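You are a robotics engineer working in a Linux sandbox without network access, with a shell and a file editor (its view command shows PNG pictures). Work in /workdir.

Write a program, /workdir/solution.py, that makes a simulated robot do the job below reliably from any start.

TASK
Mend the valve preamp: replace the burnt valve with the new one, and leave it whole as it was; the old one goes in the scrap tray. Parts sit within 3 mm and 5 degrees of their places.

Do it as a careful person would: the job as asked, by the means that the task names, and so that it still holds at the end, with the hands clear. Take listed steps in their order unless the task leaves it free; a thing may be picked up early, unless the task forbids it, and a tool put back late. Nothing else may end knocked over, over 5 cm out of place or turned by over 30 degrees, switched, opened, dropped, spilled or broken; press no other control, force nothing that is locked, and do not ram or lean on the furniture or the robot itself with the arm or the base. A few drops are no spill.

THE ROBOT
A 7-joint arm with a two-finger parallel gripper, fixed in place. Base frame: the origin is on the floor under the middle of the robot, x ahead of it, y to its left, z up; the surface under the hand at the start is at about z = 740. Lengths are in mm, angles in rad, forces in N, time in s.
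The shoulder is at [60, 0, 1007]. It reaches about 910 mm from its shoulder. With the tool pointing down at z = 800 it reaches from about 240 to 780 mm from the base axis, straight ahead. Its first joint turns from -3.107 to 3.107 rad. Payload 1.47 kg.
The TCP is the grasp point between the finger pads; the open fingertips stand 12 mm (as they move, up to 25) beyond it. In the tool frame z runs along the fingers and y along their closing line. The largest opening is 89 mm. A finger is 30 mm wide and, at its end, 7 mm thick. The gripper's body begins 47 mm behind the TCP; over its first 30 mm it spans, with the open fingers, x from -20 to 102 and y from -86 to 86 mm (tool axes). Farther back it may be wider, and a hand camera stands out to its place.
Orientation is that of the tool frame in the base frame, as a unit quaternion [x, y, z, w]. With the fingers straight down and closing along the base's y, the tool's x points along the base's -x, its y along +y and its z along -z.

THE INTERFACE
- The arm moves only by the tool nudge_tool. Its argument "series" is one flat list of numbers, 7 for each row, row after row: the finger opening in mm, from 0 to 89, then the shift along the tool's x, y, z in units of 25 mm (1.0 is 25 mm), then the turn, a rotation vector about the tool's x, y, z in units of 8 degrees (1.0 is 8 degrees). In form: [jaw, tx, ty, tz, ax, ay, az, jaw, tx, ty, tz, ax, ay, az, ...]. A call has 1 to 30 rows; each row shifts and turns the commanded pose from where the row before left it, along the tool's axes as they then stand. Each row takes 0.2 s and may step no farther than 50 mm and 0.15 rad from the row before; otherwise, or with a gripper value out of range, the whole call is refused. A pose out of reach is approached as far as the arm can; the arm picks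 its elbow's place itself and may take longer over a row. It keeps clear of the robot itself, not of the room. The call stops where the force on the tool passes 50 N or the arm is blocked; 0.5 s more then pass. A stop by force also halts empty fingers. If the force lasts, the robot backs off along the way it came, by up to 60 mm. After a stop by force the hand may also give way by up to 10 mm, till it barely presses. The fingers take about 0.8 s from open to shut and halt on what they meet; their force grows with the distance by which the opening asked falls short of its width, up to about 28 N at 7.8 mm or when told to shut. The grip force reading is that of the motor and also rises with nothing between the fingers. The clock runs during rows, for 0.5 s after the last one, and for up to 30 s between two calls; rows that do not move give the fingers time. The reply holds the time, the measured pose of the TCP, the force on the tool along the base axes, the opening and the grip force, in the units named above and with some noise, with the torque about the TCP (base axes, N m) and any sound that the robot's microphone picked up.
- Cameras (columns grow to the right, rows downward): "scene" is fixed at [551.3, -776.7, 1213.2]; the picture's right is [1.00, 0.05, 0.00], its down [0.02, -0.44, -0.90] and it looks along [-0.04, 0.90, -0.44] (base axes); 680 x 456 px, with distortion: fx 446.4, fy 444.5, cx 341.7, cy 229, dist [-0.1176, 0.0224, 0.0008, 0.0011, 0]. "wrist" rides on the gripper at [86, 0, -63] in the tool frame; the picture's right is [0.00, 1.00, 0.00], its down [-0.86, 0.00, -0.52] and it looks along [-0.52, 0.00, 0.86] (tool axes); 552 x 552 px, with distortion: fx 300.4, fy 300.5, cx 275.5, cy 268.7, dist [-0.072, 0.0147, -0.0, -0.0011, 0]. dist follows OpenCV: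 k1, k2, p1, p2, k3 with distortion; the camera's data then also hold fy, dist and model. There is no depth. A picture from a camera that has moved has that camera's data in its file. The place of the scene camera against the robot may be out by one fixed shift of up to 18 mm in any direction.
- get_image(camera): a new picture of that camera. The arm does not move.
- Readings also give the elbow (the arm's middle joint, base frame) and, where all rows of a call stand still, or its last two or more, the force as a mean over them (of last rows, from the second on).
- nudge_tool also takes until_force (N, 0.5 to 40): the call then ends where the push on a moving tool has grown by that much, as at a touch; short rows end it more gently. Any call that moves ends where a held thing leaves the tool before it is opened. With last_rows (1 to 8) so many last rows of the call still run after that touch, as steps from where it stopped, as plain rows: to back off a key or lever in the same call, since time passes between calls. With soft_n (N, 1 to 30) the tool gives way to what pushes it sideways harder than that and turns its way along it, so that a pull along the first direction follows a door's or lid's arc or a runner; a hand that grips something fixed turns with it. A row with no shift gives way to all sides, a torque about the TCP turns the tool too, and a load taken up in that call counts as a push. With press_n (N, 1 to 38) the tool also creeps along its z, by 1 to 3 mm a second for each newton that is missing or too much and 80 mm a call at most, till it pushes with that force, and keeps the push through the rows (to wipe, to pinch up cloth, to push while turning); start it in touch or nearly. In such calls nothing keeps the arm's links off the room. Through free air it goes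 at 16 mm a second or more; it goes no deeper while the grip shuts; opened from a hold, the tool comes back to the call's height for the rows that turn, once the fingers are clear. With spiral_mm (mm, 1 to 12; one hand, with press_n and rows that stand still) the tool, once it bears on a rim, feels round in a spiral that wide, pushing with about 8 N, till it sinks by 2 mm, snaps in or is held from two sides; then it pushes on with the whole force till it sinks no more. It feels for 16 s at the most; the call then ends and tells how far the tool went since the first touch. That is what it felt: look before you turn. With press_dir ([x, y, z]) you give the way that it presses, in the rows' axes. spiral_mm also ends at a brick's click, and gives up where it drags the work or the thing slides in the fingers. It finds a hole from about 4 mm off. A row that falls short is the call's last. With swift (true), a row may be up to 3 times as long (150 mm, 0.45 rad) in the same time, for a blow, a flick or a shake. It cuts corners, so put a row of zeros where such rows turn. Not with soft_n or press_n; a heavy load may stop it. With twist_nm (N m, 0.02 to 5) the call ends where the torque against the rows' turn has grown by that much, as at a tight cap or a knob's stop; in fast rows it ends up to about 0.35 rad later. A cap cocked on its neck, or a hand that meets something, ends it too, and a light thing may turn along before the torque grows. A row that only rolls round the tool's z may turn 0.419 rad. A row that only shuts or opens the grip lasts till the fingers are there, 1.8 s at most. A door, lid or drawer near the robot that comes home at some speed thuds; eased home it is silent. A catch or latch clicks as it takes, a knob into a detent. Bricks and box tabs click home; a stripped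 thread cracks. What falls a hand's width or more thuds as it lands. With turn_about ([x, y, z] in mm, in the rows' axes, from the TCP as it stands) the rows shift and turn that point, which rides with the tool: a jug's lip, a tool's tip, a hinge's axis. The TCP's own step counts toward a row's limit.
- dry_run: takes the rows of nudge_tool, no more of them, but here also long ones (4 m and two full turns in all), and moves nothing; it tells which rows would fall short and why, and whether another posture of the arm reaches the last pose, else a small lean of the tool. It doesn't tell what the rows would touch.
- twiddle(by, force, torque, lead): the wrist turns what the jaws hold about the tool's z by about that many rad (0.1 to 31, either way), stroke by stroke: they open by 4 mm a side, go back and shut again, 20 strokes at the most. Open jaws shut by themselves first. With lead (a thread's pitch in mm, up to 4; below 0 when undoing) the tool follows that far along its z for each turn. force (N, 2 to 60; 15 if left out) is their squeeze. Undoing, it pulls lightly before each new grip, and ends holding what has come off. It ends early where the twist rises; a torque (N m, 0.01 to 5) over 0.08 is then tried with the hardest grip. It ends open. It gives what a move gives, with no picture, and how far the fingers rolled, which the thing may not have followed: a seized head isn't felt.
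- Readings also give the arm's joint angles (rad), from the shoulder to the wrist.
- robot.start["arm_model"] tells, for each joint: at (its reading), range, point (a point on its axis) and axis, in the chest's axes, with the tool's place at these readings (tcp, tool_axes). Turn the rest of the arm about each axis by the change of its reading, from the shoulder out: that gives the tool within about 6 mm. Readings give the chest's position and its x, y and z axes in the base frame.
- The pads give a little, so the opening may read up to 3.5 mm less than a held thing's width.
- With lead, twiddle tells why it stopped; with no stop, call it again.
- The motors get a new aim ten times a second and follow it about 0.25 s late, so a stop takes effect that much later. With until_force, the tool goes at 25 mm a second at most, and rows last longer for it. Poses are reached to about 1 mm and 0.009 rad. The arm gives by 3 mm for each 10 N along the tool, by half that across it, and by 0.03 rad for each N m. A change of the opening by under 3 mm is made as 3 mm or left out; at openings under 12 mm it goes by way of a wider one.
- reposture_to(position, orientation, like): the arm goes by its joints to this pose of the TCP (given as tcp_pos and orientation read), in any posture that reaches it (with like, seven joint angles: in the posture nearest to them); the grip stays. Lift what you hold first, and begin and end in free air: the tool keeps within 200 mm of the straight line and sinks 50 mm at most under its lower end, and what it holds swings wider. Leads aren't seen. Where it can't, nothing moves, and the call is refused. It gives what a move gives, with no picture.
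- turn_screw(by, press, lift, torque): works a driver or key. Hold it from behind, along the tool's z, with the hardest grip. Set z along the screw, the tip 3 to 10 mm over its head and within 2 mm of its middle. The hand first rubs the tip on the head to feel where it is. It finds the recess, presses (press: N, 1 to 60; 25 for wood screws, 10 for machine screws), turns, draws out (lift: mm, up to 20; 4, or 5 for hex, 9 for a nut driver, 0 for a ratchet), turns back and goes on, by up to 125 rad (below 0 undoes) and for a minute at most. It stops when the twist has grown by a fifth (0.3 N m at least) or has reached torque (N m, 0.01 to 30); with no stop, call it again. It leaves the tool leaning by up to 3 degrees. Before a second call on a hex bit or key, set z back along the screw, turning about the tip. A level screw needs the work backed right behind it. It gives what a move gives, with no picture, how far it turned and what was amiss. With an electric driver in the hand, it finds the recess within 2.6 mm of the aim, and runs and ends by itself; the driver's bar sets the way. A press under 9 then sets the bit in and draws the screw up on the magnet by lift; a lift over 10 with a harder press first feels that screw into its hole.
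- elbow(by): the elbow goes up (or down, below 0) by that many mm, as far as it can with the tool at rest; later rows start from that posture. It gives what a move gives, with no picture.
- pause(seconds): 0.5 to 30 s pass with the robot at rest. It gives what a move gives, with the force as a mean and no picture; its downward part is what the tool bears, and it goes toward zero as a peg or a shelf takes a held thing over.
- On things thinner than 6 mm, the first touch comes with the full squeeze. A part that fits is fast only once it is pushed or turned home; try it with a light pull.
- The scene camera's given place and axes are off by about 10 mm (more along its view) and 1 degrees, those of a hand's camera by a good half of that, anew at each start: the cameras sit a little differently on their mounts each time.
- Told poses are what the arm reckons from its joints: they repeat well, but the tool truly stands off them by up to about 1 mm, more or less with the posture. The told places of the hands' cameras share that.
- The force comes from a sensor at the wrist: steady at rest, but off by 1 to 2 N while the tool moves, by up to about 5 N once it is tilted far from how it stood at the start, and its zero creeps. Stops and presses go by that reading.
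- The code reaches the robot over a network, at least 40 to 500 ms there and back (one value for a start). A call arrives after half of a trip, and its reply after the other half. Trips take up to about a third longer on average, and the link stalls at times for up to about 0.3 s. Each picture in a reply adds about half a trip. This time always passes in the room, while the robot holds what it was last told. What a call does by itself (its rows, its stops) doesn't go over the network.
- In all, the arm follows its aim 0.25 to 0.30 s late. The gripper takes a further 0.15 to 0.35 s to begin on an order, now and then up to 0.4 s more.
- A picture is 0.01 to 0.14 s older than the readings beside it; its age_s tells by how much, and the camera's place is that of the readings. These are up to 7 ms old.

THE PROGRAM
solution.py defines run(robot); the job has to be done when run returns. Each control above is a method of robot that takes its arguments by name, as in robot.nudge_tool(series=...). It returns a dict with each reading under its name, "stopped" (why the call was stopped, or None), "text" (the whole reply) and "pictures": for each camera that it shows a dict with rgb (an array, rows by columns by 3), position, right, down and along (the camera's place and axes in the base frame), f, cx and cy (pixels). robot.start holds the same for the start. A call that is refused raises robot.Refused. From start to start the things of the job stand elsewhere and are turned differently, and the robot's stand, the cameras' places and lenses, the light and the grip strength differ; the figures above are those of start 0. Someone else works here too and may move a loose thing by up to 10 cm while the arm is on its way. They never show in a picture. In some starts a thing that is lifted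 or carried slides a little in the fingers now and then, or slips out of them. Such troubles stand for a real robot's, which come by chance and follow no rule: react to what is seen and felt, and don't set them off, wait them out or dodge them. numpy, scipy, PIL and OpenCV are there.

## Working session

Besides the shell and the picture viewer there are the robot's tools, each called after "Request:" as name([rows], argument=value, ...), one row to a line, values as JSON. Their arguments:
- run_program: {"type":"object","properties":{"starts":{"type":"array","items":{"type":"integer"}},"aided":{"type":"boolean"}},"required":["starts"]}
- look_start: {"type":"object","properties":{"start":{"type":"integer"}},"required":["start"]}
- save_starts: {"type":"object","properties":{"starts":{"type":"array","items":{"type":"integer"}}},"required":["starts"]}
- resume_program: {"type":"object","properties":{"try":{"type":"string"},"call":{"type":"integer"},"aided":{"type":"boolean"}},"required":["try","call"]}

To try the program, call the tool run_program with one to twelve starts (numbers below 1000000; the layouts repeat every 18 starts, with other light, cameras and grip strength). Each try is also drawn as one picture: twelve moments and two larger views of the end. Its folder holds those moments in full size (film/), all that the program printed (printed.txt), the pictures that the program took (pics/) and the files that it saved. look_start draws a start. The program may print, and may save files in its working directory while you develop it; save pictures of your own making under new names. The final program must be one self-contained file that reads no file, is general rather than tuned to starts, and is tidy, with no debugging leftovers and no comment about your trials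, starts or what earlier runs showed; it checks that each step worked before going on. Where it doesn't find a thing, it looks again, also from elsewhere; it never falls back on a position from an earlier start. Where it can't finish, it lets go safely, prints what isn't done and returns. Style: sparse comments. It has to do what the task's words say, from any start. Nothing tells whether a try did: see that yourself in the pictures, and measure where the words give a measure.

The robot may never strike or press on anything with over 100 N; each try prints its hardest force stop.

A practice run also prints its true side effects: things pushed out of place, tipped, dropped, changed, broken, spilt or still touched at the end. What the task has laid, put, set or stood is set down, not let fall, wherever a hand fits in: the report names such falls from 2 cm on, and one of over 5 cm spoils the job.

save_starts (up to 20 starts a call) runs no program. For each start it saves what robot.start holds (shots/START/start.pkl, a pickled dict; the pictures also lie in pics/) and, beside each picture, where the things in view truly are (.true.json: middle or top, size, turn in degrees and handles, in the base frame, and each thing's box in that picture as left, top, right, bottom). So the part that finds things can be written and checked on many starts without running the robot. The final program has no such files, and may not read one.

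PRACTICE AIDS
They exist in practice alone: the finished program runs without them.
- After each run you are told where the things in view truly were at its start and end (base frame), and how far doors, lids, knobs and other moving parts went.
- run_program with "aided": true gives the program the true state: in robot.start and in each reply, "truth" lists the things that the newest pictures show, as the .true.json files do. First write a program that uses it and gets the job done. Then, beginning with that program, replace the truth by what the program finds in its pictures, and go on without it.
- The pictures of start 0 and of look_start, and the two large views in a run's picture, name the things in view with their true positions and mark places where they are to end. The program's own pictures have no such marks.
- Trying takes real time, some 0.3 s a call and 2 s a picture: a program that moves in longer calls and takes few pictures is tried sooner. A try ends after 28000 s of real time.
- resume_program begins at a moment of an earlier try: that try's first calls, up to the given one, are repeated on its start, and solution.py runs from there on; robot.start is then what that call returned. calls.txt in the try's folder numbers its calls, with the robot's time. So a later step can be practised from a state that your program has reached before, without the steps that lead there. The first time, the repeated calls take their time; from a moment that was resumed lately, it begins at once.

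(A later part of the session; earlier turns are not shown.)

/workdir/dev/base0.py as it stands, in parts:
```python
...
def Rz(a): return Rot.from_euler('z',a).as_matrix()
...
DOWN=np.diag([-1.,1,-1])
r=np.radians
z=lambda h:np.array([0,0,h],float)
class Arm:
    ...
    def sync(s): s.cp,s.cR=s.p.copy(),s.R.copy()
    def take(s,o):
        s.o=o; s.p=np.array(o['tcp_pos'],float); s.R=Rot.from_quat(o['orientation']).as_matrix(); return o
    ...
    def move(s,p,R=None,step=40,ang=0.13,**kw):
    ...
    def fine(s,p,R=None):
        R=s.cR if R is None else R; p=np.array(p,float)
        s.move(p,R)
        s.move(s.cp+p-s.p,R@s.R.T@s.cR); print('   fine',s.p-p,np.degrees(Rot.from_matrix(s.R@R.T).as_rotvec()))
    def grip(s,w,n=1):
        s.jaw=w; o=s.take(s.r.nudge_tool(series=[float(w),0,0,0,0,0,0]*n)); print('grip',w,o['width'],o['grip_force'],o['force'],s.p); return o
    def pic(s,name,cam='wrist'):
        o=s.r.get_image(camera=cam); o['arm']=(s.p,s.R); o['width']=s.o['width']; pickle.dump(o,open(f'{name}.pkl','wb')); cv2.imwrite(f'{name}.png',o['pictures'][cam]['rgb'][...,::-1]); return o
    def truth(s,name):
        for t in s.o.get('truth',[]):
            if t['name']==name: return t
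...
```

```bash
cd /workdir; cat runs/007_start0/printed.txt | sed 's/: the force on the tool changed.*got//' | grep -v '^\[\]' | cut -c1-260
```

```text
===== 0 0 0
move [442.4  46.4 889. ] err [-0.1  0.5 -0.6] [0.13 0.1  0.33] F [0.5, -0.5, -0.5] M [0.08, 0.08, 0.0] w 28.9 27.7  t 67.1 []
move [442.5  45.9 889.6] err [ 0.2  0.1 -0.2] [-0.21  0.14  0.08] F [0.3, -0.3, -0.2] M [0.05, 0.06, 0.0] w 28.9 28.2  t 67.9 []
   fine [ 0.3 -0.4  0.4] [-0.34  0.04 -0.25]
move [442.5  45.9 867.6] err [ 0.1  0.1 10.8] [-0.09  0.24  0.08] F [0.6, -0.2, 0.0] M [0.07, 0.09, 0.0] w 28.9 27.6 stopped in row 7 t 69.9 []
still {'press_n': 10} [442.5  46.3 872. ] [-2.5, 1.9, 8.6] [0.16, 0.19, 0.0] None None 72.1
['mean force: [-2.83, 1.36, 7.63]']
still {'press_n': 16} [442.9  46.6 871.9] [-6.3, 0.2, 15.2] [0.12, 0.38, 0.0] None None 74.3
['mean force: [-6.41, 0.3, 15.02]']
still {'press_n': 22} [442.8  46.5 870.7] [-10.9, 1.7, 22.1] [0.09, 0.3, -0.03] None snap 76.5
['mean force: [-9.75, 1.14, 21.08]', 'heard: snap']
RESULT 0 0 0 878.4 870.7
{'name': 'burnt valve', 'centre': [442.0, 47.0, 841.0], 'size': [32.0, 32.0, 79.0], 'yaw': -105.0, 'tilt': 1, 'foot_top_z': [801.0, 881.0]}
move [442.8  46.5 872.5] err [-0.5  0.1 -1.8] [ 0.11 -0.01 -0.  ] F [-8.5, 1.6, 18.6] M [0.11, 0.26, -0.02] w 28.9 28.2  t 77.2 []
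move [442.8  46.5 874.5] err [-0.4  0.1 -3.8] [ 0.11 -0.01 -0.  ] F [-7.7, 1.7, 14.8] M [0.08, 0.11, -0.05] w 28.9 27.5  t 78.0 []
move [442.8  46.5 890. ] err [-0.4 -0.5 -9.6] [ 0.13  0.1  -0.  ] F [0.6, 0.7, -0.3] M [0.14, 0.07, 0.0] w 28.9 27.8  t 79.8 ['heardpop']
===== 1 0 0
move [443.37  46.16 889.  ] err [-0.67 -0.06 -9.8 ] [ 0.03  0.23 -0.14] F [0.3, 2.0, -0.1] M [0.23, 0.09, 0.0] w 28.9 28.1  t 80.6 []
move [444.04  46.22 898.8 ] err [ -0.44  -0.62 -10.1 ] [ 0.1  -0.13  0.2 ] F [0.2, -0.4, -0.4] M [0.07, 0.04, 0.0] w 28.9 27.9  t 81.4 []
   fine [ 0.23 -0.56 -0.3 ] [ 0.07 -0.36  0.33]
move [444.04  46.22 876.8 ] err [-0.54 -0.82  6.9 ] [ 0.23 -0.03  0.2 ] F [-0.2, -0.5, -0.3] M [0.08, 0.06, 0.01] w 28.9 28.5 stopped in row 5 t 83.0 []
still {'press_n': 10} [443.1  46.1 871.8] [-7.0, 1.3, 9.9] [0.08, 0.4, 0.0] None None 85.2
['mean force: [-4.78, 0.55, 5.99]']
still {'press_n': 16} [444.3  46.  871.5] [-6.4, 0.1, 14.2] [-0.02, 0.28, -0.01] None None 87.4
['mean force: [-7.68, 0.51, 14.87]']
still {'press_n': 22} [443.4  46.  870.7] [-12.5, 1.1, 22.2] [0.03, 0.25, -0.03] None snap 89.6
['mean force: [-11.73, 0.87, 21.35]', 'heard: snap']
RESULT 1 0 0 883.7 870.7
{'name': 'burnt valve', 'centre': [443.0, 46.0, 841.0], 'size': [32.0, 32.0, 79.0], 'yaw': -104.0, 'tilt': 2, 'foot_top_z': [801.0, 881.0]}
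move [443.4  46.  872.5] err [-0.5  0.3 -2. ] [0. 0. 0.] F [-10.1, 2.0, 15.8] M [0.01, 0.18, -0.03] w 28.9 27.6  t 90.3 []
move [443.4  46.  874.5] err [-0.5  0.3 -4. ] [0. 0. 0.] F [-10.2, 1.8, 14.8] M [-0.02, 0.22, -0.03] w 28.9 27.8  t 91.1 []
move [443.4  46.  890. ] err [ 0.3 -0.2 -9. ] [0.25 0.2  0.  ] F [-0.6, 0.2, -0.4] M [0.06, 0.07, 0.0] w 28.9 28.0  t 92.9 ['heardpop']
===== 0 -1.5 0
move [442.04  44.94 889.  ] err [ 0.96  0.56 -9.3 ] [ 0.46 -0.06 -0.14] F [1.0, 3.3, 0.4] M [0.23, -0.04, 0.0] w 28.9 27.5  t 93.7 []
move [441.07  44.39 898.3 ] err [-0.77 -0.69 -9.5 ] [ 0.16  0.33 -0.27] F [-0.2, -0.6, -0.4] M [0.08, -0.01, 0.0] w 28.9 27.6  t 94.5 []
   fine [-1.74 -1.24 -0.2 ] [-0.3   0.38 -0.14]
move [441.07  44.39 876.3 ] err [ 0.33 -0.49  7.7 ] [ 0.26  0.2  -0.27] F [0.4, -0.2, 0.5] M [0.05, 0.05, 0.01] w 28.9 27.8 stopped in row 5 t 96.1 []
still {'press_n': 10} [443.   44.2 883.7] [-1.1, -0.5, 10.7] [0.05, 0.12, 0.0] None None 98.2
['mean force: [-0.94, -0.46, 9.09]']
still {'press_n': 16} [443.6  44.4 883.8] [-3.4, -0.4, 16.9] [0.05, 0.29, -0.01] None None 100.4
['mean force: [-2.96, -0.43, 15.52]']
still {'press_n': 22} [444.2  44.6 883.8] [-3.3, -0.6, 21.8] [-0.01, 0.28, 0.0] None None 102.6
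['mean force: [-3.47, -0.63, 21.06]']
RESULT 0 -1.5 0 884.0 883.8
{'name': 'burnt valve', 'centre': [443.0, 44.0, 854.0], 'size': [32.0, 32.0, 79.0], 'yaw': -105.0, 'tilt': 2, 'foot_top_z': [814.0, 895.0]}
move [444.2  44.6 872.5] err [-1.4  1.7 -2.7] [ 0.3  -0.38  0.24] F [-5.5, 3.9, 16.8] M [0.21, -0.03, -0.02] w 28.9 28.0  t 103.8 ['heardsnap']
move [444.2  44.6 874.5] err [-1.4  1.7 -4.7] [ 0.31 -0.27  0.24] F [-3.7, 5.2, 13.5] M [0.24, 0.0, -0.05] w 28.9 27.9  t 104.6 []
move [444.2  44.6 890. ] err [ -2.2   1.5 -11.9] [0.36 0.07 0.24] F [2.3, 4.1, -1.5] M [0.23, -0.04, -0.01] w 28.9 27.9  t 106.4 ['heardpop']
===== 2 0 0
move [444.34  45.92 889.  ] err [ -2.14  -0.02 -11.2 ] [0.14 0.21 0.11] F [2.1, 1.8, 0.3] M [0.13, -0.1, 0.0] w 28.9 27.6  t 107.2 []
move [446.48  45.93 900.2 ] err [ -3.28  -0.53 -11.3 ] [-0.06  0.47  0.21] F [0.6, 0.0, -0.4] M [-0.01, 0.1, -0.01] w 28.9 27.2  t 107.9 []
   fine [-1.14 -0.52 -0.1 ] [-0.2   0.26  0.11]
move [446.48  45.93 878.2 ] err [-3.58 -0.13 -7.1 ] [0.18 0.55 0.21] F [-0.7, 2.6, 1.2] M [0.15, 0.07, -0.01] w 28.9 28.1 stopped in row 11 t 110.7 []
still {'press_n': 10} [443.2  45.8 870.9] [-4.5, 2.6, 9.2] [0.16, 0.24, 0.0] None None 112.9
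['mean force: [-4.54, 2.84, 9.0]']
still {'press_n': 16} [443.4  45.9 870.7] [-7.0, 2.4, 15.6] [0.15, 0.36, 0.0] None None 115.1
['mean force: [-6.91, 2.68, 15.13]']
still {'press_n': 22} [443.5  46.3 869.7] [-11.6, 2.1, 22.4] [0.11, 0.27, 0.0] None snap 117.3
['mean force: [-10.71, 2.3, 21.18]', 'heard: snap']
RESULT 2 0 0 871.1 869.7
{'name': 'burnt valve', 'centre': [442.0, 46.0, 841.0], 'size': [32.0, 32.0, 79.0], 'yaw': -105.0, 'tilt': 1, 'foot_top_z': [801.0, 881.0]}
move [443.5  46.3 872.5] err [-0.5  0.1 -2.9] [ 0.01  0.11 -0.  ] F [-9.8, 2.6, 16.5] M [0.15, 0.21, 0.0] w 28.9 27.4  t 118.0 []
move [443.5  46.3 874.5] err [-0.5  0.1 -4.9] [ 0.01  0.11 -0.  ] F [-5.5, 2.5, 11.1] M [0.16, 0.16, -0.01] w 28.9 28.1  t 118.8 []
move [443.5  46.3 890. ] err [ -0.2  -0.7 -10.6] [ 0.38  0.3  -0.  ] F [0.7, 2.8, -0.6] M [0.27, 0.09, -0.01] w 28.9 27.5  t 120.6 ['heardpop']
===== 0 -2 0
move [441.92  44.46 889.  ] err [ 1.18  0.84 -9.6 ] [ 0.45 -0.06  0.11] F [1.6, 5.1, -1.2] M [0.37, -0.01, 0.0] w 28.9 27.8  t 121.4 []
move [440.73  43.62 898.6 ] err [-0.73 -1.42 -9.9 ] [-0.13 -0.1  -0.26] F [0.2, -0.1, -0.3] M [0.01, 0.03, -0.01] w 28.9 28.1  t 122.2 []
   fine [-1.92 -2.26 -0.3 ] [-0.58 -0.04 -0.36]
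move [440.73  43.62 876.6 ] err [ 0.17 -0.92  6.2 ] [-0.13 -0.1  -0.26] F [0.4, -0.3, 0.1] M [0.06, 0.09, 0.0] w 28.9 28.3 stopped in row 6 t 123.9 []
still {'press_n': 22, 'spiral_mm': 4} [442.5  46.4 869.5] [1.8, -0.5, 0.4] [0.09, 0.11, 0.01] stopped in row 8: it sank and bears again, or is held from two sides; the commanded pose is now the measured one snap 129.6
['mean force: [-0.48, -0.38, 8.15]', 'the tool went since the first touch: [0.5, 3.6, -13.4]', 'heard: snap', 'stopped in row 8: it sank and bears again, or is held from two sides; the commanded pose is now the measured one']
RESULT 0 -2 0 882.8 869.5
{'name': 'burnt valve', 'centre': [442.0, 47.0, 841.0], 'size': [32.0, 32.0, 79.0], 'yaw': -105.0, 'tilt': 0, 'foot_top_z': [802.0, 881.0]}
move [442.5  46.4 872.5] err [ 0.  0. -3.] [ 0.11 -0.01  0.  ] F [4.7, -0.1, -6.3] M [0.08, 0.02, 0.01] w 28.9 28.2  t 130.4 []
move [442.5  46.4 874.5] err [-0.5  0.1 -0.4] [0. 0. 0.] F [0.1, -0.5, -0.1] M [0.08, 0.02, 0.0] w 28.9 27.4  t 131.2 ['heardpop']
move [442.5  46.4 890. ] err [-0.2  0.3 -0.5] [0. 0. 0.] F [0.6, -0.6, -0.1] M [0.08, 0.08, 0.0] w 28.9 28.1  t 133.0 []
===== 3 0 0
move [445.31  45.67 889.  ] err [0.69 0.03 0.3 ] [-0.04 -0.34 -0.25] F [0.2, -0.2, 0.0] M [0.05, 0.04, 0.01] w 28.9 27.7  t 133.8 []
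move [444.62  45.65 888.7 ] err [-0.02  0.15  0.4 ] [-0.14 -0.21  0.08] F [0.6, -0.3, -0.6] M [0.07, 0.09, 0.0] w 28.9 28.0  t 134.5 []
   fine [-0.71  0.13  0.1 ] [-0.1   0.13  0.33]
move [444.62  45.65 866.7 ] err [-1.12  0.35 14.4 ] [-0.13 -0.1   0.08] F [-0.1, 0.1, 0.1] M [0.06, 0.07, -0.01] w 28.9 27.5 stopped in row 6 t 136.2 []
still {'press_n': 22, 'spiral_mm': 4} [442.1  45.8 868.9] [-1.8, 2.2, 0.6] [-0.39, -0.01, 0.07] stopped in row 8: it sank and bears again, or is held from two sides; the commanded pose is now the measured one snap 146.1
['mean force: [-2.82, 0.83, 7.7]', 'the tool went since the first touch: [-1.6, -0.5, -1.7]', 'heard: snap', 'stopped in row 8: it sank and bears again, or is held from two sides; the commanded pose is now the measured one']
RESULT 3 0 0 881.1 868.9
{'name': 'burnt valve', 'centre': [442.0, 46.0, 841.0], 'size': [32.0, 32.0, 79.0], 'yaw': -105.0, 'tilt': 0, 'foot_top_z': [802.0, 881.0]}
move [442.1  45.8 872.5] err [ 0.2 -0.2  0. ] [ 0.1  -0.13 -0.  ] F [-0.6, -0.4, 1.1] M [0.17, 0.31, 0.01] w 29.2 27.7  t 146.9 ['heardpop']
move [442.1  45.8 874.5] err [ 0.1 -0.7 -0.2] [ 0.34 -0.04  0.  ] F [-0.1, -0.5, -0.1] M [0.08, 0.02, 0.0] w 28.9 28.2  t 147.7 []
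move [442.1  45.8 890. ] err [-0.1 -0.9 -0.2] [ 0.44 -0.17  0.  ] F [0.1, 0.0, 0.1] M [-0.01, 0.01, -0.01] w 28.9 27.8  t 149.4 []
===== -2 2 3
move [440.94  48.82 889.  ] err [ 0.16 -0.72  0.  ] [ 0.32 -0.26  0.09] F [0.2, -0.1, 0.0] M [0.02, 0.03, -0.01] w 28.9 27.6  t 150.4 []
move [440.79  49.55 889.  ] err [-0.69 -0.85 -0.3 ] [ 0.1  -0.13  0.07] F [0.4, -0.6, -0.2] M [0.09, 0.06, -0.01] w 28.9 27.8  t 151.2 []
   fine [-0.84 -0.12 -0.3 ] [-0.22  0.14 -0.02]
move [440.79  49.55 867.  ] err [-0.69 -0.65 15.3 ] [ 0.1  -0.13  0.07] F [0.0, -0.5, 0.9] M [0.09, 0.03, -0.01] w 28.9 27.9 stopped in row 6 t 152.9 []
still {'press_n': 22, 'spiral_mm': 4} [442.2  46.5 868.3] [-0.9, -1.8, 1.3] [0.15, -0.06, 0.0] stopped in row 8: it sank and bears again, or is held from two sides; the commanded pose is now the measured one snap 155.6
['mean force: [-1.16, -1.41, 8.26]', 'the tool went since the first touch: [0.7, -2.5, -13.8]', 'heard: snap', 'stopped in row 8: it sank and bears again, or is held from two sides; the commanded pose is now the measured one']
RESULT -2 2 3 882.3 868.3
{'name': 'burnt valve', 'centre': [442.0, 47.0, 841.0], 'size': [32.0, 32.0, 79.0], 'yaw': -102.0, 'tilt': 0, 'foot_top_z': [802.0, 881.0]}
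move [442.2  46.5 872.5] err [ 0.   0.  -4.2] [0. 0. 0.] F [-0.3, -0.8, -9.7] M [0.19, -0.08, -0.01] w 28.9 28.1  t 156.6 []
move [442.2  46.5 874.5] err [1.1 0.2 1.5] [-0.31  0.38 -0.  ] F [-3.0, -0.5, -0.5] M [-0.01, 0.27, -0.01] w 28.9 28.0  t 157.3 ['heardpop']
move [442.2  46.5 890. ] err [ 1.   0.4 -0.3] [-0.33  0.15 -0.  ] F [0.2, -0.1, -0.3] M [0.01, 0.04, -0.01] w 28.9 27.3  t 159.1 []
===== 0 0 14
move [442.4  46.4 889. ] err [1.  0.2 0.2] [-0.46  0.11  0.11] F [0.3, -0.4, -0.1] M [0.07, 0.05, 0.0] w 28.9 28.3  t 160.1 []
move [441.4  46.2 888.8] err [1.1 0.4 0.1] [-0.34  0.23  0.23] F [0.4, -0.6, -0.4] M [0.1, 0.06, -0.01] w 28.9 27.7  t 160.9 []
   fine [ 0.1  0.2 -0.1] [0.11 0.11 0.11]
move [441.4  46.2 866.8] err [1.5 0.3 2.7] [-0.46 -0.34  0.23] F [1.3, -0.5, 1.1] M [0.05, 0.04, 0.01] w 28.9 27.8 stopped in row 11 t 163.8 []
still {'press_n': 10} [443.3  46.6 869.2] [-0.7, -0.5, 8.2] [0.03, 0.06, 0.01] None None 166.0
['mean force: [-1.01, -0.46, 8.64]']
still {'press_n': 16} [443.8  46.7 869. ] [-5.2, -1.0, 16.4] [0.01, 0.29, 0.01] None None 168.2
['mean force: [-4.45, -0.9, 15.5]']
still {'press_n': 22} [443.   46.5 868.3] [-8.2, -1.3, 21.4] [0.04, 0.21, -0.01] None snap 170.4
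['mean force: [-7.82, -1.37, 20.91]', 'heard: snap']
RESULT 0 0 14 869.5 868.3
{'name': 'burnt valve', 'centre': [442.0, 47.0, 841.0], 'size': [32.0, 32.0, 79.0], 'yaw': -91.0, 'tilt': 1, 'foot_top_z': [802.0, 881.0]}
move [443.   46.5 872.5] err [-0.2 -0.1 -4.2] [0.11 0.11 0.  ] F [-5.4, -1.0, 13.7] M [0.08, 0.09, 0.0] w 28.9 28.0  t 171.3 []
move [443.   46.5 874.5] err [-0.2 -0.1 -6.2] [0.11 0.11 0.  ] F [-3.7, -0.7, 9.6] M [0.04, 0.03, -0.01] w 28.9 27.4  t 172.1 []
move [443.   46.5 890. ] err [-1.   0.  -9.3] [-0.    0.57 -0.  ] F [0.3, -0.4, -0.6] M [0.05, 0.04, -0.01] w 28.9 27.4  t 173.9 ['heardpop']
===== 0 0 25
move [442.4  46.4 889. ] err [-0.3  0.1 -8.4] [ 0.07  0.47 -0.45] F [2.1, -1.2, 1.9] M [-0.02, -0.02, 0.0] w 28.9 27.6  t 174.9 []
move [442.7  46.3 897.4] err [-1.  -0.2 -9.5] [ 0.18  0.48 -0.19] F [0.3, -0.6, -0.5] M [0.09, 0.05, 0.0] w 28.9 28.2  t 175.7 []
   fine [-0.7 -0.3 -1.1] [0.11 0.01 0.25]
move [442.7  46.3 875.4] err [0.2 0.  4.2] [ 0.19  0.36 -0.19] F [0.7, -1.1, -0.1] M [0.07, 0.0, 0.0] w 28.9 27.8 stopped in row 6 t 177.5 []
still {'press_n': 10} [443.7  46.3 878.9] [-1.6, -1.7, 10.5] [-0.01, 0.23, 0.01] None None 179.7
['mean force: [-1.33, -1.49, 9.38]']
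still {'press_n': 16} [444.8  46.8 878.6] [-1.9, -2.0, 15.6] [-0.04, 0.22, 0.0] None None 181.9
['mean force: [-1.97, -2.05, 15.07]']
still {'press_n': 22} [448.   47.4 877.7] [1.3, -0.6, 21.7] [-0.03, 0.21, -0.01] None None 184.1
['mean force: [0.09, -1.51, 20.11]']
RESULT 0 0 25 879.6 877.7
{'name': 'burnt valve', 'centre': [446.0, 48.0, 851.0], 'size': [32.0, 32.0, 79.0], 'yaw': -80.0, 'tilt': 7, 'foot_top_z': [809.0, 892.0]}
move [448.   47.4 872.5] err [3.1 0.4 3.9] [ 0.15 -0.33 -0.11] F [4.2, -0.8, 26.2] M [0.0, 0.13, 0.01] w 28.9 27.6  t 185.1 []
move [448.   47.4 874.5] err [3.2 0.5 1.8] [ 0.18 -0.67 -0.11] F [6.4, -0.8, 23.4] M [0.04, 0.15, 0.02] w 28.9 27.9  t 185.8 []
move [448.   47.4 890. ] err [ -3.3  -0.6 -11.2] [ 0.02 -0.23 -0.11] F [5.3, -0.4, -1.0] M [0.06, -0.33, 0.0] w 28.9 27.7  t 187.6 []
```

```bash
cd /workdir; cat >> dev/base0.py <<'EOF'
def still(a,n,**kw):
    o=a.take(a.r.nudge_tool(series=[float(a.jaw),0,0,0,0,0,0]*n,**kw)); a.sync(); print('still',kw,a.p,o['force'],o['moment'],o.get('heard'),o['time'],[l for l in o['text'].split('\n') if not l.startswith(('time','tcp','orie','force','moment','width','grip_f','joint','elbow','chest'))])
EOF
cat dev/base0.py > solution.py; cat >> solution.py <<'EOF'
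def run(robot):
    a=Arm(robot)
    c=np.array([444,45,0.]); R0=Rz(r(-15))@DOWN
    a.move(c+z(960),R0); a.grip(50); a.fine(c+z(923),R0); a.grip(0); a.pic('g0')
    for h in [925,927,929,931,935,945]: a.move(c+z(h),R0,step=3)
    for dx,dy,dw,mode in [(0,0,0,'p'),(1.5,0,0,'p'),(0,-2,2,'p'),(3,3,0,'p'),(0,0,5,'p'),(-3,2,3,'s'),(0,0,0,'p')]:
        print('=====',dx,dy,dw)
        R=Rz(r(dw))@R0; q=c+Rz(r(-15))@[dx,dy,0]
        a.fine(q+z(935),R)
        o=a.move(a.cp-z(20),step=2,until_force=4)
        zz=a.p[2]
        if mode=='s': still(a,8,press_n=15,spiral_mm=4)
        else: a.move(a.cp-z(8),step=1,until_force=15)
        print('RESULT',dx,dy,dw,zz,a.p[2])
        print(a.truth('guard cage'))
        a.move([*a.cp[:2],a.p[2]+2],step=4)
        a.move([*a.cp[:2],936],step=3)
    a.move(c+z(1030),R0,step=25)
    q=np.array([600,-120,0.])
    a.move(q+z(1030),step=35); a.move(q+z(875),step=35)
    a.move(q+z(850),step=2,until_force=4)
    a.grip(60); a.move(q+z(1000))
    a.move(c+z(1000)); a.pic('g1'); t=a.truth('shield can'); print(t)
    a.move(c+z(920)); a.fine(c+z(880)); a.grip(0); a.pic('g2')
    for h in [882,884,886,888,892,902]: a.move(c+z(h),R0,step=3)
    for dx,dy,dw,mode in [(0,0,0,'p'),(1,0,0,'p'),(0,-2,0,'p'),(3,0,0,'p'),(0,0,15,'p'),(-2,2,0,'s')]:
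        print('=====',dx,dy,dw)
        R=Rz(r(dw))@R0; q=c+Rz(r(-15))@[dx,dy,0]
        a.move(c+z(955),R); a.fine(q+z(965),R); a.pic(f'g3_{dx}_{dy}_{dw}')
        o=a.move(a.cp-z(90),step=4,until_force=4)
        zz=a.p[2]
        if mode=='s': still(a,8,press_n=15,spiral_mm=4)
        else: a.move(a.cp-z(8),step=1,until_force=15)
        print('RESULT',dx,dy,dw,zz,a.p[2])
        print(a.truth('shield can'))
        a.move([*a.cp[:2],a.p[2]+2],step=4)
        a.move([*a.cp[:2],a.p[2]+20],step=3)
EOF
```

```text
(no output)
```

Request:
run_program(starts=[0], aided=true)

```text
start 0: the program ran to its end; ended at 186 s after 121 calls; force stops 0; side effects: valve shield is still touched; picture: runs/008_start0/film.png
truly, at the start (base frame, mm): valve preamp middle [442.0, -6.0, 792.0], turned -105.0 degrees; new valve middle [485.0, 259.0, 755.0], turned -69.0 degrees; shield can middle [444.0, 45.0, 843.0], turned -105.0 degrees; guard cage middle [444.0, 45.0, 855.0], turned -105.0 degrees; scrap tray top [601.0, -271.0, 744.0], turned -67.0 degrees; valve holder middle [590.0, 220.0, 751.0], turned -90.0 degrees
truly, at the end (base frame, mm): valve preamp middle [442.0, -6.0, 792.0], turned -105.0 degrees; new valve middle [485.0, 259.0, 755.0], turned -69.0 degrees; shield can middle [445.0, 45.0, 864.0], turned -105.0 degrees; guard cage middle [600.0, -121.0, 801.0], turned -106.0 degrees; scrap tray top [601.0, -271.0, 744.0], turned -67.0 degrees; valve holder middle [590.0, 220.0, 751.0], turned -90.0 degrees; scrap tray middle [601.0, -271.0, 752.0], turned -67.0 degrees; preamp leaflet middle [867.0, 27.0, 873.0], turned -71.0 degrees
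 []
   fine [-0.2  0.5  0.1] [-0.34  0.34  0.11]
move [444.3  45.8 874.8] err [-0.1 -0.5 20.8] [-0.11 -0.46  0.12] F [1.4, -0.3, 0.8] M [0.03, 0.07, 0.0] w 40.8 27.6 stopped in row 20: the force on the tool changed by as much as was asked; the commanded pose now lies on the row's line, as far along as the tool got t 165.1 []
move [444.2  45.3 887.6] err [0.4 0.1 8.1] [ 0.11  0.34 -0.  ] F [1.4, -0.4, 0.6] M [0.02, -0.04, 0.0] w 40.8 28.0 stopped in row 8: the force on the tool changed by as much as was asked; the commanded pose now lies on the row's line, as far along as the tool got t 167.4 []
RESULT 0 0 15 895.6 895.7
{'name': 'shield can', 'centre': [443.0, 45.0, 859.0], 'size': [41.0, 41.0, 86.0], 'yaw': -90.0, 'tilt': 3, 'foot_top_z': [815.0, 903.0]}
move [444.6  45.4 897.7] err [-0.2  0.1 -0.1] [-0.11 -0.23  0.12] F [3.0, -0.3, -0.8] M [0.03, -0.13, 0.0] w 40.8 27.6  t 168.2 []
move [444.6  45.4 917.6] err [-0.8  0.1 -0.6] [-0.    0.23 -0.  ] F [0.4, -0.7, -0.1] M [0.11, 0.06, 0.0] w 40.8 27.8  t 170.2 []
===== -2 2 0
move [444.  45. 955.] err [-0.7 -0.1 -0.2] [ 0.04  0.34 -0.06] F [0.5, -0.1, 0.1] M [0.02, 0.07, 0.0] w 40.8 27.2  t 171.4 []
move [442.59  47.45 965.  ] err [-0.89 -0.05 -0.2 ] [ 0.03  0.23 -0.06] F [0.2, 0.2, -0.3] M [-0.02, 0.03, 0.0] w 40.8 27.6  t 172.2 []
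move [443.47  47.5  965.2 ] err [-0.97 -0.1  -0.9 ] [ 0.11 -0.01 -0.12] F [0.0, -0.2, -0.1] M [0.04, 0.0, 0.0] w 40.8 27.5  t 172.9 []
   fine [-0.09 -0.05 -0.7 ] [ 0.08 -0.24 -0.06]
move [443.47  47.5  875.2 ] err [-0.87 -0.7  40.4 ] [ 0.11 -0.01 -0.12] F [0.2, -1.0, 1.2] M [0.07, 0.0, 0.0] w 40.8 27.4 stopped in row 15: the force on the tool changed by as much as was asked; the commanded pose now lies on the row's line, as far along as the tool got t 176.5 []
still {'press_n': 15, 'spiral_mm': 4} [445.7  44.4 881. ] [0.4, -0.8, 2.1] [0.11, 0.05, 0.0] None 183.5 ['mean force: [-0.02, -1.54, 5.71]', 'the tool went since the first touch: [2.4, -2.3, -14.2]', 'stopped in row 8: it sank and bears again, or is held from two sides; the commanded pose is now the measured one']
RESULT -2 2 0 915.6 881.0
{'name': 'shield can', 'centre': [445.0, 45.0, 845.0], 'size': [41.0, 41.0, 86.0], 'yaw': -105.0, 'tilt': 2, 'foot_top_z': [801.0, 888.0]}
move [445.7  44.4 883. ] err [-0.2  0.  -1.6] [0. 0. 0.] F [0.5, -0.4, -0.6] M [0.07, 0.07, 0.0] w 40.8 26.6  t 184.4 []
move [445.7  44.4 901.4] err [ 0.4  0.2 -1.4] [-0.02 -0.11 -0.  ] F [0.3, -0.4, -0.4] M [0.05, 0.06, 0.0] w 40.8 28.1  t 186.4 []
```

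```bash
cd /workdir; cat runs/008_start0/printed.txt | sed 's/: the force on the tool changed.*got//; s/err.*\] F/F/' | grep -v '^\[\]' | cut -c1-200
```

```text
move [444.  45. 960.] F [0.5, -0.5, 0.0] M [0.08, 0.08, 0.01] w 88.8 0.1  t 2.6 []
grip 50 50.1 0.0 [0.2, -0.4, 0.0] [444.5  46.  960.3]
move [444.  45. 923.] F [0.0, -0.4, -0.1] M [0.05, 0.02, 0.01] w 50.1 0.1  t 5.8 []
move [444.3  45.2 923.1] F [0.2, -0.7, 0.3] M [0.1, 0.03, 0.0] w 50.1 0.0  t 6.5 []
   fine [-0.3  1.1  0.1] [ 0.34 -0.04 -0.06]
grip 0 26.0 28.1 [-0.8, -2.5, 0.5] [443.9  45.1 922.9]
move [444.  45. 925.] F [1.8, -0.6, -5.1] M [0.03, 0.0, -0.02] w 26.0 28.4  t 8.8 []
move [444.  45. 927.] F [0.5, 0.1, -1.6] M [0.01, 0.09, -0.01] w 26.0 28.0  t 9.8 ['heardpop']
move [444.  45. 929.] F [0.2, -0.3, -1.4] M [0.04, 0.04, 0.0] w 26.0 27.8  t 10.6 []
move [444.  45. 931.] F [0.3, 0.0, -1.3] M [0.0, 0.05, 0.0] w 26.0 27.6  t 11.3 []
move [444.  45. 935.] F [0.1, -0.5, -1.5] M [0.07, 0.03, 0.0] w 26.0 27.6  t 12.3 []
move [444.  45. 945.] F [0.3, -0.5, -1.5] M [0.09, 0.04, 0.0] w 26.0 28.3  t 13.7 []
===== 0 0 0
move [444.  45. 935.] F [-0.2, -0.3, -1.7] M [0.04, -0.02, 0.01] w 26.0 27.8  t 14.5 []
move [443.7  44.9 935. ] F [0.1, -0.4, -1.6] M [0.07, 0.02, 0.01] w 26.0 28.3  t 15.3 []
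   fine [0.3 0.2 0.2] [-0.14 -0.21  0.07]
move [443.7  44.9 915. ] F [0.5, -0.3, 0.3] M [0.09, 0.02, 0.01] w 26.0 28.1 stopped in row 7 t 17.3 []
move [443.8  45.5 916.3] F [-2.3, -1.2, 13.8] M [-0.07, 0.19, 0.0] w 26.0 27.9  t 19.5 []
RESULT 0 0 0 924.3 923.8
{'name': 'guard cage', 'centre': [445.0, 46.0, 856.0], 'size': [81.0, 81.0, 122.0], 'yaw': -105.0, 'tilt': 1, 'foot_top_z': [794.0, 918.0]}
move [443.8  45.5 925.8] F [0.6, -0.2, -1.9] M [0.06, 0.0, 0.0] w 26.0 27.7  t 20.7 []
move [443.8  45.5 936. ] F [0.2, -0.5, -1.3] M [0.06, 0.04, 0.0] w 26.0 28.3  t 22.1 []
===== 1.5 0 0
move [445.45  44.61 935.  ] F [0.4, -0.4, -1.6] M [0.05, 0.06, 0.0] w 26.0 27.7  t 22.9 []
move [445.2   44.72 935.1 ] F [0.1, -0.3, -1.3] M [0.03, 0.03, -0.01] w 26.0 27.7  t 23.7 []
   fine [ 0.15 -0.11 -0.2 ] [-0.1   0.13  0.07]
move [445.2   44.72 915.1 ] F [-0.1, -0.4, 0.6] M [0.03, 0.08, 0.0] w 26.0 28.0 stopped in row 8 t 25.7 []
move [445.6  44.6 916.6] F [-1.9, -1.4, 13.7] M [-0.11, 0.15, 0.01] w 26.0 27.8  t 27.9 []
RESULT 1.5 0 0 924.6 923.8
{'name': 'guard cage', 'centre': [446.0, 45.0, 856.0], 'size': [81.0, 81.0, 122.0], 'yaw': -105.0, 'tilt': 2, 'foot_top_z': [794.0, 918.0]}
move [445.6  44.6 925.8] F [0.0, -0.6, -2.1] M [0.09, 0.02, 0.01] w 26.0 28.0  t 29.1 []
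move [445.6  44.6 936. ] F [0.4, -0.6, -2.0] M [0.09, 0.06, 0.0] w 26.0 28.2  t 30.5 []
===== 0 -2 2
move [443.48  43.07 935.  ] F [0.2, -0.6, -1.5] M [0.1, 0.03, 0.0] w 26.0 27.9  t 31.3 []
move [443.86  42.44 935.5 ] F [0.3, -0.3, -1.6] M [0.05, 0.05, 0.0] w 26.0 28.1  t 32.1 []
   fine [-0.18 -0.37  0.1 ] [-0.05 -0.46  0.14]
move [443.86  42.44 915.5 ] F [0.5, -0.2, -1.2] M [0.04, 0.07, 0.0] w 26.0 27.6 stopped in row 6 t 33.8 []
move [443.6  42.2 921. ] F [-1.3, 1.0, 10.3] M [0.15, 0.07, -0.15] w 26.0 27.7  t 35.9 []
RESULT 0 -2 2 929.0 925.8
{'name': 'guard cage', 'centre': [444.0, 44.0, 858.0], 'size': [81.0, 81.0, 122.0], 'yaw': -104.0, 'tilt': 1, 'foot_top_z': [797.0, 920.0]}
move [443.6  42.2 927.8] F [0.2, 0.6, -0.9] M [0.19, 0.04, -0.02] w 26.0 28.1  t 36.9 []
move [443.6  42.2 936. ] F [0.0, -0.4, -1.2] M [0.06, 0.01, 0.01] w 26.0 28.0  t 38.1 []
===== 3 3 0
move [447.67  47.12 935.  ] F [0.6, -0.2, -1.4] M [0.03, 0.08, 0.01] w 26.0 27.5  t 38.9 []
move [447.75  46.74 934.8 ] F [0.4, -0.4, -1.7] M [0.06, 0.06, 0.0] w 26.0 27.6  t 39.7 []
   fine [-0.47  0.38 -0.7 ] [-0.21  0.14  0.07]
move [447.75  46.74 914.8 ] F [0.2, -0.7, -1.3] M [0.01, 0.1, -0.02] w 26.0 28.4 stopped in row 6 t 41.4 []
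move [447.7  46.5 918.5] F [-0.5, -0.4, 0.5] M [0.03, 0.04, 0.01] w 26.0 27.2 stopped in row 8 t 43.8 []
RESULT 3 3 0 926.5 924.5
{'name': 'guard cage', 'centre': [446.0, 46.0, 857.0], 'size': [81.0, 81.0, 122.0], 'yaw': -105.0, 'tilt': 2, 'foot_top_z': [794.0, 920.0]}
move [448.   46.7 926.5] F [-0.1, -0.6, -1.4] M [-0.02, 0.01, 0.0] w 26.0 27.7  t 44.5 []
move [448.   46.7 936. ] F [0.0, -0.4, -1.6] M [0.06, 0.01, 0.01] w 26.0 27.6  t 45.9 []
===== 0 0 5
move [444.  45. 935.] F [0.3, -0.2, -1.9] M [0.03, 0.05, 0.0] w 26.0 28.0  t 46.7 []
move [444.2  44.6 935. ] F [0.4, -0.3, -1.5] M [0.06, 0.06, -0.01] w 26.0 27.9  t 47.5 []
   fine [ 0.1 -0.8 -0.6] [0.24 0.09 0.02]
move [444.2  44.6 915. ] F [0.5, 0.0, 0.0] M [0.05, 0.03, 0.0] w 26.0 27.4 stopped in row 5 t 49.0 []
move [444.8  44.3 921.7] F [-1.3, -0.5, 10.1] M [0.01, 0.1, -0.17] w 26.0 28.1  t 51.2 []
RESULT 0 0 5 929.7 926.9
{'name': 'guard cage', 'centre': [445.0, 45.0, 860.0], 'size': [81.0, 81.0, 122.0], 'yaw': -101.0, 'tilt': 0, 'foot_top_z': [798.0, 921.0]}
move [444.8  44.3 928.9] F [-0.3, -0.2, -1.0] M [0.09, -0.01, 0.0] w 26.0 28.5  t 52.2 []
move [444.8  44.3 936. ] F [0.2, 0.1, -1.8] M [-0.02, 0.03, -0.01] w 26.0 27.9  t 53.4 []
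===== -3 2 3
move [441.62  47.71 935.  ] F [0.4, -0.1, -1.5] M [0.02, 0.05, 0.0] w 26.0 27.7  t 54.2 []
move [442.84  46.92 935.2 ] F [0.3, -0.4, -1.5] M [0.05, 0.04, 0.0] w 26.0 28.2  t 55.0 []
   fine [ 0.28 -0.41  0.5 ] [0.26 0.32 0.07]
move [442.84  46.92 915.2 ] F [0.8, -0.7, 0.1] M [0.12, 0.1, 0.0] w 26.0 28.0 stopped in row 6 t 56.7 []
still {'press_n': 15, 'spiral_mm': 4} [444.2  49.6 922.1] [-0.2, -3.5, 5.9] [-0.13, 0.11, 0.03] None 73.9 ['mean force: [0.13, -2.2, 6.16]', 'the tool went since the first touch: [1.9, 2.0, -6.3]']
RESULT -3 2 3 928.7 922.1
{'name': 'guard cage', 'centre': [444.0, 48.0, 857.0], 'size': [81.0, 81.0, 122.0], 'yaw': -105.0, 'tilt': 2, 'foot_top_z': [794.0, 919.0]}
move [444.2  49.6 924.1] F [0.5, -2.4, 3.2] M [-0.08, -0.01, 0.0] w 25.6 27.5  t 74.7 []
move [444.2  49.6 936. ] F [0.3, -0.5, -1.5] M [0.08, 0.04, 0.0] w 25.6 27.8  t 76.0 []
===== 0 0 0
move [444.  45. 935.] F [0.3, 0.0, -0.9] M [0.0, 0.06, 0.01] w 25.6 27.8  t 76.8 []
move [444.8  43.6 937.7] F [-0.1, -0.4, -1.7] M [0.07, 0.0, 0.0] w 25.6 28.5  t 77.6 []
   fine [-0.6  0.3 -0.1] [ 0.42 -0.29 -0.06]
move [444.8  43.6 917.7] F [0.7, 0.1, -1.4] M [-0.02, 0.1, 0.0] w 25.6 27.8 stopped in row 6 t 79.3 []
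move [443.7  45.1 920. ] F [1.2, 0.2, 3.8] M [0.16, 0.09, 0.1] w 25.6 27.9  t 81.5 []
RESULT 0 0 0 928.0 923.2
{'name': 'guard cage', 'centre': [444.0, 46.0, 858.0], 'size': [81.0, 81.0, 122.0], 'yaw': -106.0, 'tilt': 0, 'foot_top_z': [797.0, 919.0]}
move [443.7  45.1 925.2] F [0.7, -0.2, -1.7] M [0.01, 0.1, 0.0] w 25.6 28.0  t 82.5 []
move [443.7  45.1 936. ] F [0.2, -0.4, -1.9] M [0.07, 0.04, 0.0] w 25.6 27.7  t 83.9 []
move [ 444.   45. 1030.] F [0.0, -0.5, -1.4] M [0.08, 0.03, 0.0] w 25.6 28.0  t 85.3 []
move [ 600. -120. 1030.] F [0.0, -0.7, -1.5] M [0.11, 0.0, 0.01] w 25.6 27.5  t 88.5 []
move [ 600. -120.  875.] F [0.6, -0.2, -1.5] M [0.03, 0.1, 0.0] w 25.6 28.0  t 90.8 []
move [ 600. -120.  850.] F [0.2, -0.4, 0.3] M [0.13, 0.03, 0.0] w 25.6 28.2 stopped in row 8 t 93.0 []
grip 60 59.5 0.0 [0.6, -0.6, 0.2] [ 600.2 -120.6  865.6]
move [ 600. -120. 1000.] F [0.0, -0.7, 0.2] M [0.11, 0.02, 0.0] w 59.5 0.1  t 95.8 []
move [ 444.   45. 1000.] F [0.1, 0.0, 0.0] M [0.01, 0.03, 0.0] w 59.5 0.0  t 97.6 []
{'name': 'shield can', 'centre': [444.0, 45.0, 843.0], 'size': [41.0, 41.0, 86.0], 'yaw': -105.0, 'tilt': 0, 'foot_top_z': [800.0, 886.0]}
move [444.  45. 920.] F [0.0, -0.1, 0.4] M [0.01, 0.01, 0.0] w 59.5 0.0  t 98.7 []
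move [444.  45. 880.] F [0.1, -0.5, 0.3] M [0.08, 0.03, 0.0] w 59.5 0.0  t 99.5 []
move [444.6  45.  880.2] F [0.1, 0.0, 0.0] M [-0.01, 0.02, 0.0] w 59.5 0.1  t 100.2 []
   fine [-0.4  0.1  0.2] [-0.05 -0.34 -0.  ]
grip 0 40.8 27.8 [0.2, 2.3, 0.4] [443.6  45.5 880.4]
move [444.  45. 882.] F [0.7, 2.2, -2.2] M [0.32, -0.18, -0.03] w 40.8 27.7  t 103.0 []
move [444.  45. 884.] F [1.5, 1.2, -0.2] M [0.08, 0.04, -0.01] w 40.8 27.5  t 103.8 ['heardpop']
move [444.  45. 886.] F [0.3, -0.3, -0.2] M [0.04, 0.04, -0.01] w 40.8 27.4  t 104.6 []
move [444.  45. 888.] F [0.1, -0.2, -0.4] M [0.03, 0.02, 0.0] w 40.8 27.7  t 105.4 []
move [444.  45. 892.] F [0.6, 0.0, -0.4] M [0.0, 0.08, -0.01] w 40.8 28.0  t 106.4 []
move [444.  45. 902.] F [0.2, -0.6, 0.2] M [0.1, 0.04, -0.01] w 40.8 27.9  t 107.8 []
===== 0 0 0
move [444.  45. 955.] F [0.2, -0.4, -0.5] M [0.06, 0.03, -0.01] w 40.8 27.9  t 108.8 []
move [444.  45. 965.] F [-0.1, -0.4, -0.6] M [0.05, -0.01, 0.0] w 40.8 27.0  t 109.5 []
move [444.7  44.8 964.7] F [0.2, -0.5, -0.2] M [0.07, 0.03, 0.0] w 40.8 28.0  t 110.3 []
   fine [-0.3  0.1 -0.8] [ 0.24  0.08 -0.06]
move [444.7  44.8 874.7] F [0.0, 0.0, 1.4] M [0.01, 0.06, 0.0] w 40.8 27.8 stopped in row 23 t 115.6 []
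move [443.9  45.5 873.7] F [0.5, -0.3, 2.0] M [0.04, 0.07, 0.0] w 40.8 27.8 stopped in row 8 t 118.1 []
RESULT 0 0 0 881.7 881.5
{'name': 'shield can', 'centre': [444.0, 45.0, 845.0], 'size': [41.0, 41.0, 86.0], 'yaw': -105.0, 'tilt': 1, 'foot_top_z': [801.0, 888.0]}
move [445.1  45.3 883.5] F [2.6, -0.6, -0.2] M [0.07, -0.05, -0.01] w 40.8 27.4  t 118.9 []
move [445.1  45.3 902.5] F [0.2, -0.7, 0.0] M [0.11, 0.03, 0.01] w 40.8 27.9  t 121.7 []
===== 1 0 0
move [444.  45. 955.] F [0.2, 0.0, 0.4] M [0.01, 0.04, 0.0] w 40.8 27.7  t 122.6 []
move [444.97  44.74 965.  ] F [0.3, -0.1, -0.4] M [0.03, 0.05, 0.0] w 40.8 27.5  t 123.4 []
move [446.43  44.48 966.  ] F [0.2, -0.2, -0.2] M [0.04, 0.04, 0.0] w 40.8 27.5  t 124.2 []
   fine [ 0.33 -0.14  0.  ] [-0.36 -0.07 -0.06]
move [446.43  44.48 876.  ] F [-0.5, -0.2, 0.9] M [0.05, 0.03, 0.0] w 40.8 28.1 stopped in row 20 t 128.8 []
move [445.8  44.3 887.4] F [0.6, -0.1, 0.8] M [0.16, 0.04, 0.0] w 40.8 27.1 stopped in row 8 t 131.3 []
RESULT 1 0 0 895.4 894.9
{'name': 'shield can', 'centre': [445.0, 44.0, 858.0], 'size': [41.0, 41.0, 86.0], 'yaw': -105.0, 'tilt': 2, 'foot_top_z': [814.0, 902.0]}
move [446.4  43.9 896.9] F [0.4, -0.1, -0.3] M [0.03, 0.07, 0.0] w 40.8 27.3  t 132.1 []
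move [446.4  43.9 916.8] F [0.3, -0.9, -0.1] M [0.14, 0.04, 0.0] w 40.8 27.6  t 134.1 []
===== 0 -2 0
move [444.  45. 955.] F [0.3, -0.1, -0.1] M [0.01, 0.05, 0.0] w 40.8 27.8  t 134.9 []
move [443.48  43.07 965.  ] F [-0.1, -0.3, -0.2] M [0.04, 0.0, -0.01] w 40.8 27.8  t 135.7 []
move [444.76  42.84 965.6 ] F [0.0, -0.1, -0.2] M [0.0, 0.0, 0.0] w 40.8 27.9  t 136.4 []
   fine [0.02 0.33 0.3 ] [-0.36 -0.07 -0.06]
move [444.76  42.84 875.6 ] F [-0.3, 0.1, 0.5] M [0.04, -0.02, 0.01] w 40.8 27.8 stopped in row 20 t 141.0 []
move [444.4  43.6 887.7] F [0.7, 0.4, 0.8] M [0.01, 0.06, -0.01] w 40.8 28.1 stopped in row 7 t 143.0 []
RESULT 0 -2 0 895.7 895.7
{'name': 'shield can', 'centre': [443.0, 43.0, 859.0], 'size': [41.0, 41.0, 86.0], 'yaw': -105.0, 'tilt': 2, 'foot_top_z': [815.0, 903.0]}
move [444.5  43.3 897.7] F [2.1, 0.4, -0.1] M [0.12, 0.0, -0.01] w 40.8 27.6  t 143.7 []
move [444.5  43.3 917.8] F [-0.2, -0.4, -0.4] M [0.06, -0.02, 0.0] w 40.8 27.1  t 145.7 []
===== 3 0 0
move [444.  45. 955.] F [0.1, 0.4, 0.3] M [-0.04, 0.06, -0.01] w 40.8 27.5  t 146.5 []
move [446.9   44.22 965.  ] F [0.4, 0.1, -0.2] M [-0.01, 0.07, -0.01] w 40.8 27.1  t 147.3 []
move [447.6   44.25 965.4 ] F [0.2, -0.3, -0.7] M [0.05, 0.04, 0.0] w 40.8 27.4  t 148.1 []
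   fine [0.4  0.18 0.6 ] [-0.24 -0.08 -0.06]
move [447.6   44.25 875.4 ] F [0.2, -0.2, 0.2] M [0.04, 0.04, 0.0] w 40.8 27.8 stopped in row 20 t 152.8 []
move [447.5  44.4 885.9] F [0.0, -0.5, 0.0] M [0.08, 0.02, 0.01] w 40.8 27.8  t 154.9 []
RESULT 3 0 0 893.9 886.5
{'name': 'shield can', 'centre': [446.0, 44.0, 850.0], 'size': [41.0, 41.0, 86.0], 'yaw': -105.0, 'tilt': 3, 'foot_top_z': [806.0, 894.0]}
move [447.5  44.4 888.5] F [0.1, -0.2, -0.4] M [0.06, 0.04, 0.0] w 40.8 28.2  t 155.7 []
move [447.5  44.4 908.4] F [0.2, -0.1, -0.2] M [0.01, 0.03, 0.0] w 40.8 27.5  t 157.7 []
===== 0 0 15
move [444.  45. 955.] F [0.4, -0.1, -0.2] M [0.01, 0.06, -0.01] w 40.8 26.8  t 158.9 []
move [444.  45. 965.] F [0.4, -0.5, 0.3] M [0.07, 0.06, -0.01] w 40.8 28.1  t 159.7 []
move [444.3  45.8 964.8] F [0.2, -0.4, 0.0] M [0.07, 0.04, 0.0] w 40.8 27.0  t 160.5 []
   fine [-0.2  0.5  0.1] [-0.34  0.34  0.11]
move [444.3  45.8 874.8] F [1.4, -0.3, 0.8] M [0.03, 0.07, 0.0] w 40.8 27.6 stopped in row 20 t 165.1 []
move [444.2  45.3 887.6] F [1.4, -0.4, 0.6] M [0.02, -0.04, 0.0] w 40.8 28.0 stopped in row 8 t 167.4 []
RESULT 0 0 15 895.6 895.7
{'name': 'shield can', 'centre': [443.0, 45.0, 859.0], 'size': [41.0, 41.0, 86.0], 'yaw': -90.0, 'tilt': 3, 'foot_top_z': [815.0, 903.0]}
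move [444.6  45.4 897.7] F [3.0, -0.3, -0.8] M [0.03, -0.13, 0.0] w 40.8 27.6  t 168.2 []
move [444.6  45.4 917.6] F [0.4, -0.7, -0.1] M [0.11, 0.06, 0.0] w 40.8 27.8  t 170.2 []
===== -2 2 0
move [444.  45. 955.] F [0.5, -0.1, 0.1] M [0.02, 0.07, 0.0] w 40.8 27.2  t 171.4 []
move [442.59  47.45 965.  ] F [0.2, 0.2, -0.3] M [-0.02, 0.03, 0.0] w 40.8 27.6  t 172.2 []
move [443.47  47.5  965.2 ] F [0.0, -0.2, -0.1] M [0.04, 0.0, 0.0] w 40.8 27.5  t 172.9 []
   fine [-0.09 -0.05 -0.7 ] [ 0.08 -0.24 -0.06]
move [443.47  47.5  875.2 ] F [0.2, -1.0, 1.2] M [0.07, 0.0, 0.0] w 40.8 27.4 stopped in row 15 t 176.5 []
still {'press_n': 15, 'spiral_mm': 4} [445.7  44.4 881. ] [0.4, -0.8, 2.1] [0.11, 0.05, 0.0] None 183.5 ['mean force: [-0.02, -1.54, 5.71]', 'the tool went since the first touch: [2.4, -2.3, -14.2]', 
RESULT -2 2 0 915.6 881.0
{'name': 'shield can', 'centre': [445.0, 45.0, 845.0], 'size': [41.0, 41.0, 86.0], 'yaw': -105.0, 'tilt': 2, 'foot_top_z': [801.0, 888.0]}
move [445.7  44.4 883. ] F [0.5, -0.4, -0.6] M [0.07, 0.07, 0.0] w 40.8 26.6  t 184.4 []
move [445.7  44.4 901.4] F [0.3, -0.4, -0.4] M [0.05, 0.06, 0.0] w 40.8 28.1  t 186.4 []
```

```bash
cd /workdir; sed -n '10,16p;68,84p' runs/008_start0/calls.txt | tr '\n' ';'; cat dev/base0.py > solution.py; cat >> solution.py <<'EOF'
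def run(robot):
    a=Arm(robot,0)
    c=np.array([444,45.3,0.]); R0=Rz(r(-15))@DOWN
    for dx,dy,dw,mode in [(0,0,0,'s'),(1.5,0,2,'s'),(0,0,0,'f')]:
        print('=====',dx,dy,dw)
        R=Rz(r(dw))@R0; q=c+Rz(r(-15))@[dx,dy,0]
        a.fine(q+z(935),R)
        o=a.move(a.cp-z(20),step=2,until_force=4)
        if mode=='s':
            still(a,8,press_n=28,spiral_mm=3); print(a.truth('guard cage'))
            a.move([*a.cp[:2],936],step=3)
        else:
            a.grip(50); a.move(c+z(960)); print(a.truth('guard cage')); a.grip(0)
            a.move(c+z(930),step=2,until_force=4)
            for f in [8,12,16,20,25,30]:
                a.move(a.cp-z(12),step=1,until_force=f)
                print(a.truth('guard cage'))
                if a.o.get('heard'): break
            a.move(c+z(960)); a.grip(50); a.fine(c+z(923)); a.grip(0); a.move(c+z(936),step=3)
    a.move(c+z(1030),R0,step=25)
    q=np.array([600,-120,0.])
    a.move(q+z(1030),step=35); a.move(q+z(875),step=35)
    a.move(q+z(850),step=2,until_force=4)
    a.grip(60); a.move(q+z(1000))
    a.move(c+z(1000))
    a.move(c+z(920)); a.fine(c+z(880)); a.grip(0)
    a.move(c+z(902),step=3)
    for dx,dy,dw,mode in [(0,0,0,'s'),(1.5,0,2,'s'),(-1,1,2,'s'),(0,0,0,'f')]:
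        print('=====',dx,dy,dw)
        R=Rz(r(dw))@R0; q=c+Rz(r(-15))@[dx,dy,0]
        a.fine(q+z(902),R)
        o=a.move(a.cp-z(30),step=3,until_force=4)
        if mode=='s':
            still(a,8,press_n=28,spiral_mm=3); print(a.truth('shield can'))
            a.move([*a.cp[:2],902],step=3)
        else:
            a.grip(60); a.move(c+z(930)); print(a.truth('shield can')); a.grip(20)
            a.move(c+z(900),step=2,until_force=4)
            for f in [8,12,16,20,25,30]:
                a.move(a.cp-z(12),step=1,until_force=f)
                print(a.truth('shield can'))
                if a.o.get('heard'): break
            a.move(c+z(960))
EOF
```

```text
10 11.3 s nudge_tool;11 12.3 s nudge_tool;12 13.7 s nudge_tool;13 14.5 s nudge_tool;14 15.3 s nudge_tool;15 17.3 s nudge_tool;16 19.5 s nudge_tool;68 103.0 s nudge_tool;69 103.8 s nudge_tool;70 104.6 s nudge_tool;71 105.4 s nudge_tool;72 106.4 s nudge_tool;73 107.8 s nudge_tool;74 108.8 s nudge_tool;75 109.5 s nudge_tool;76 110.3 s nudge_tool;77 110.4 s get_image;78 115.6 s nudge_tool;79 118.1 s nudge_tool;80 118.9 s nudge_tool;81 121.7 s nudge_tool;82 122.6 s nudge_tool;83 123.4 s nudge_tool;84 124.2 s nudge_tool;
```

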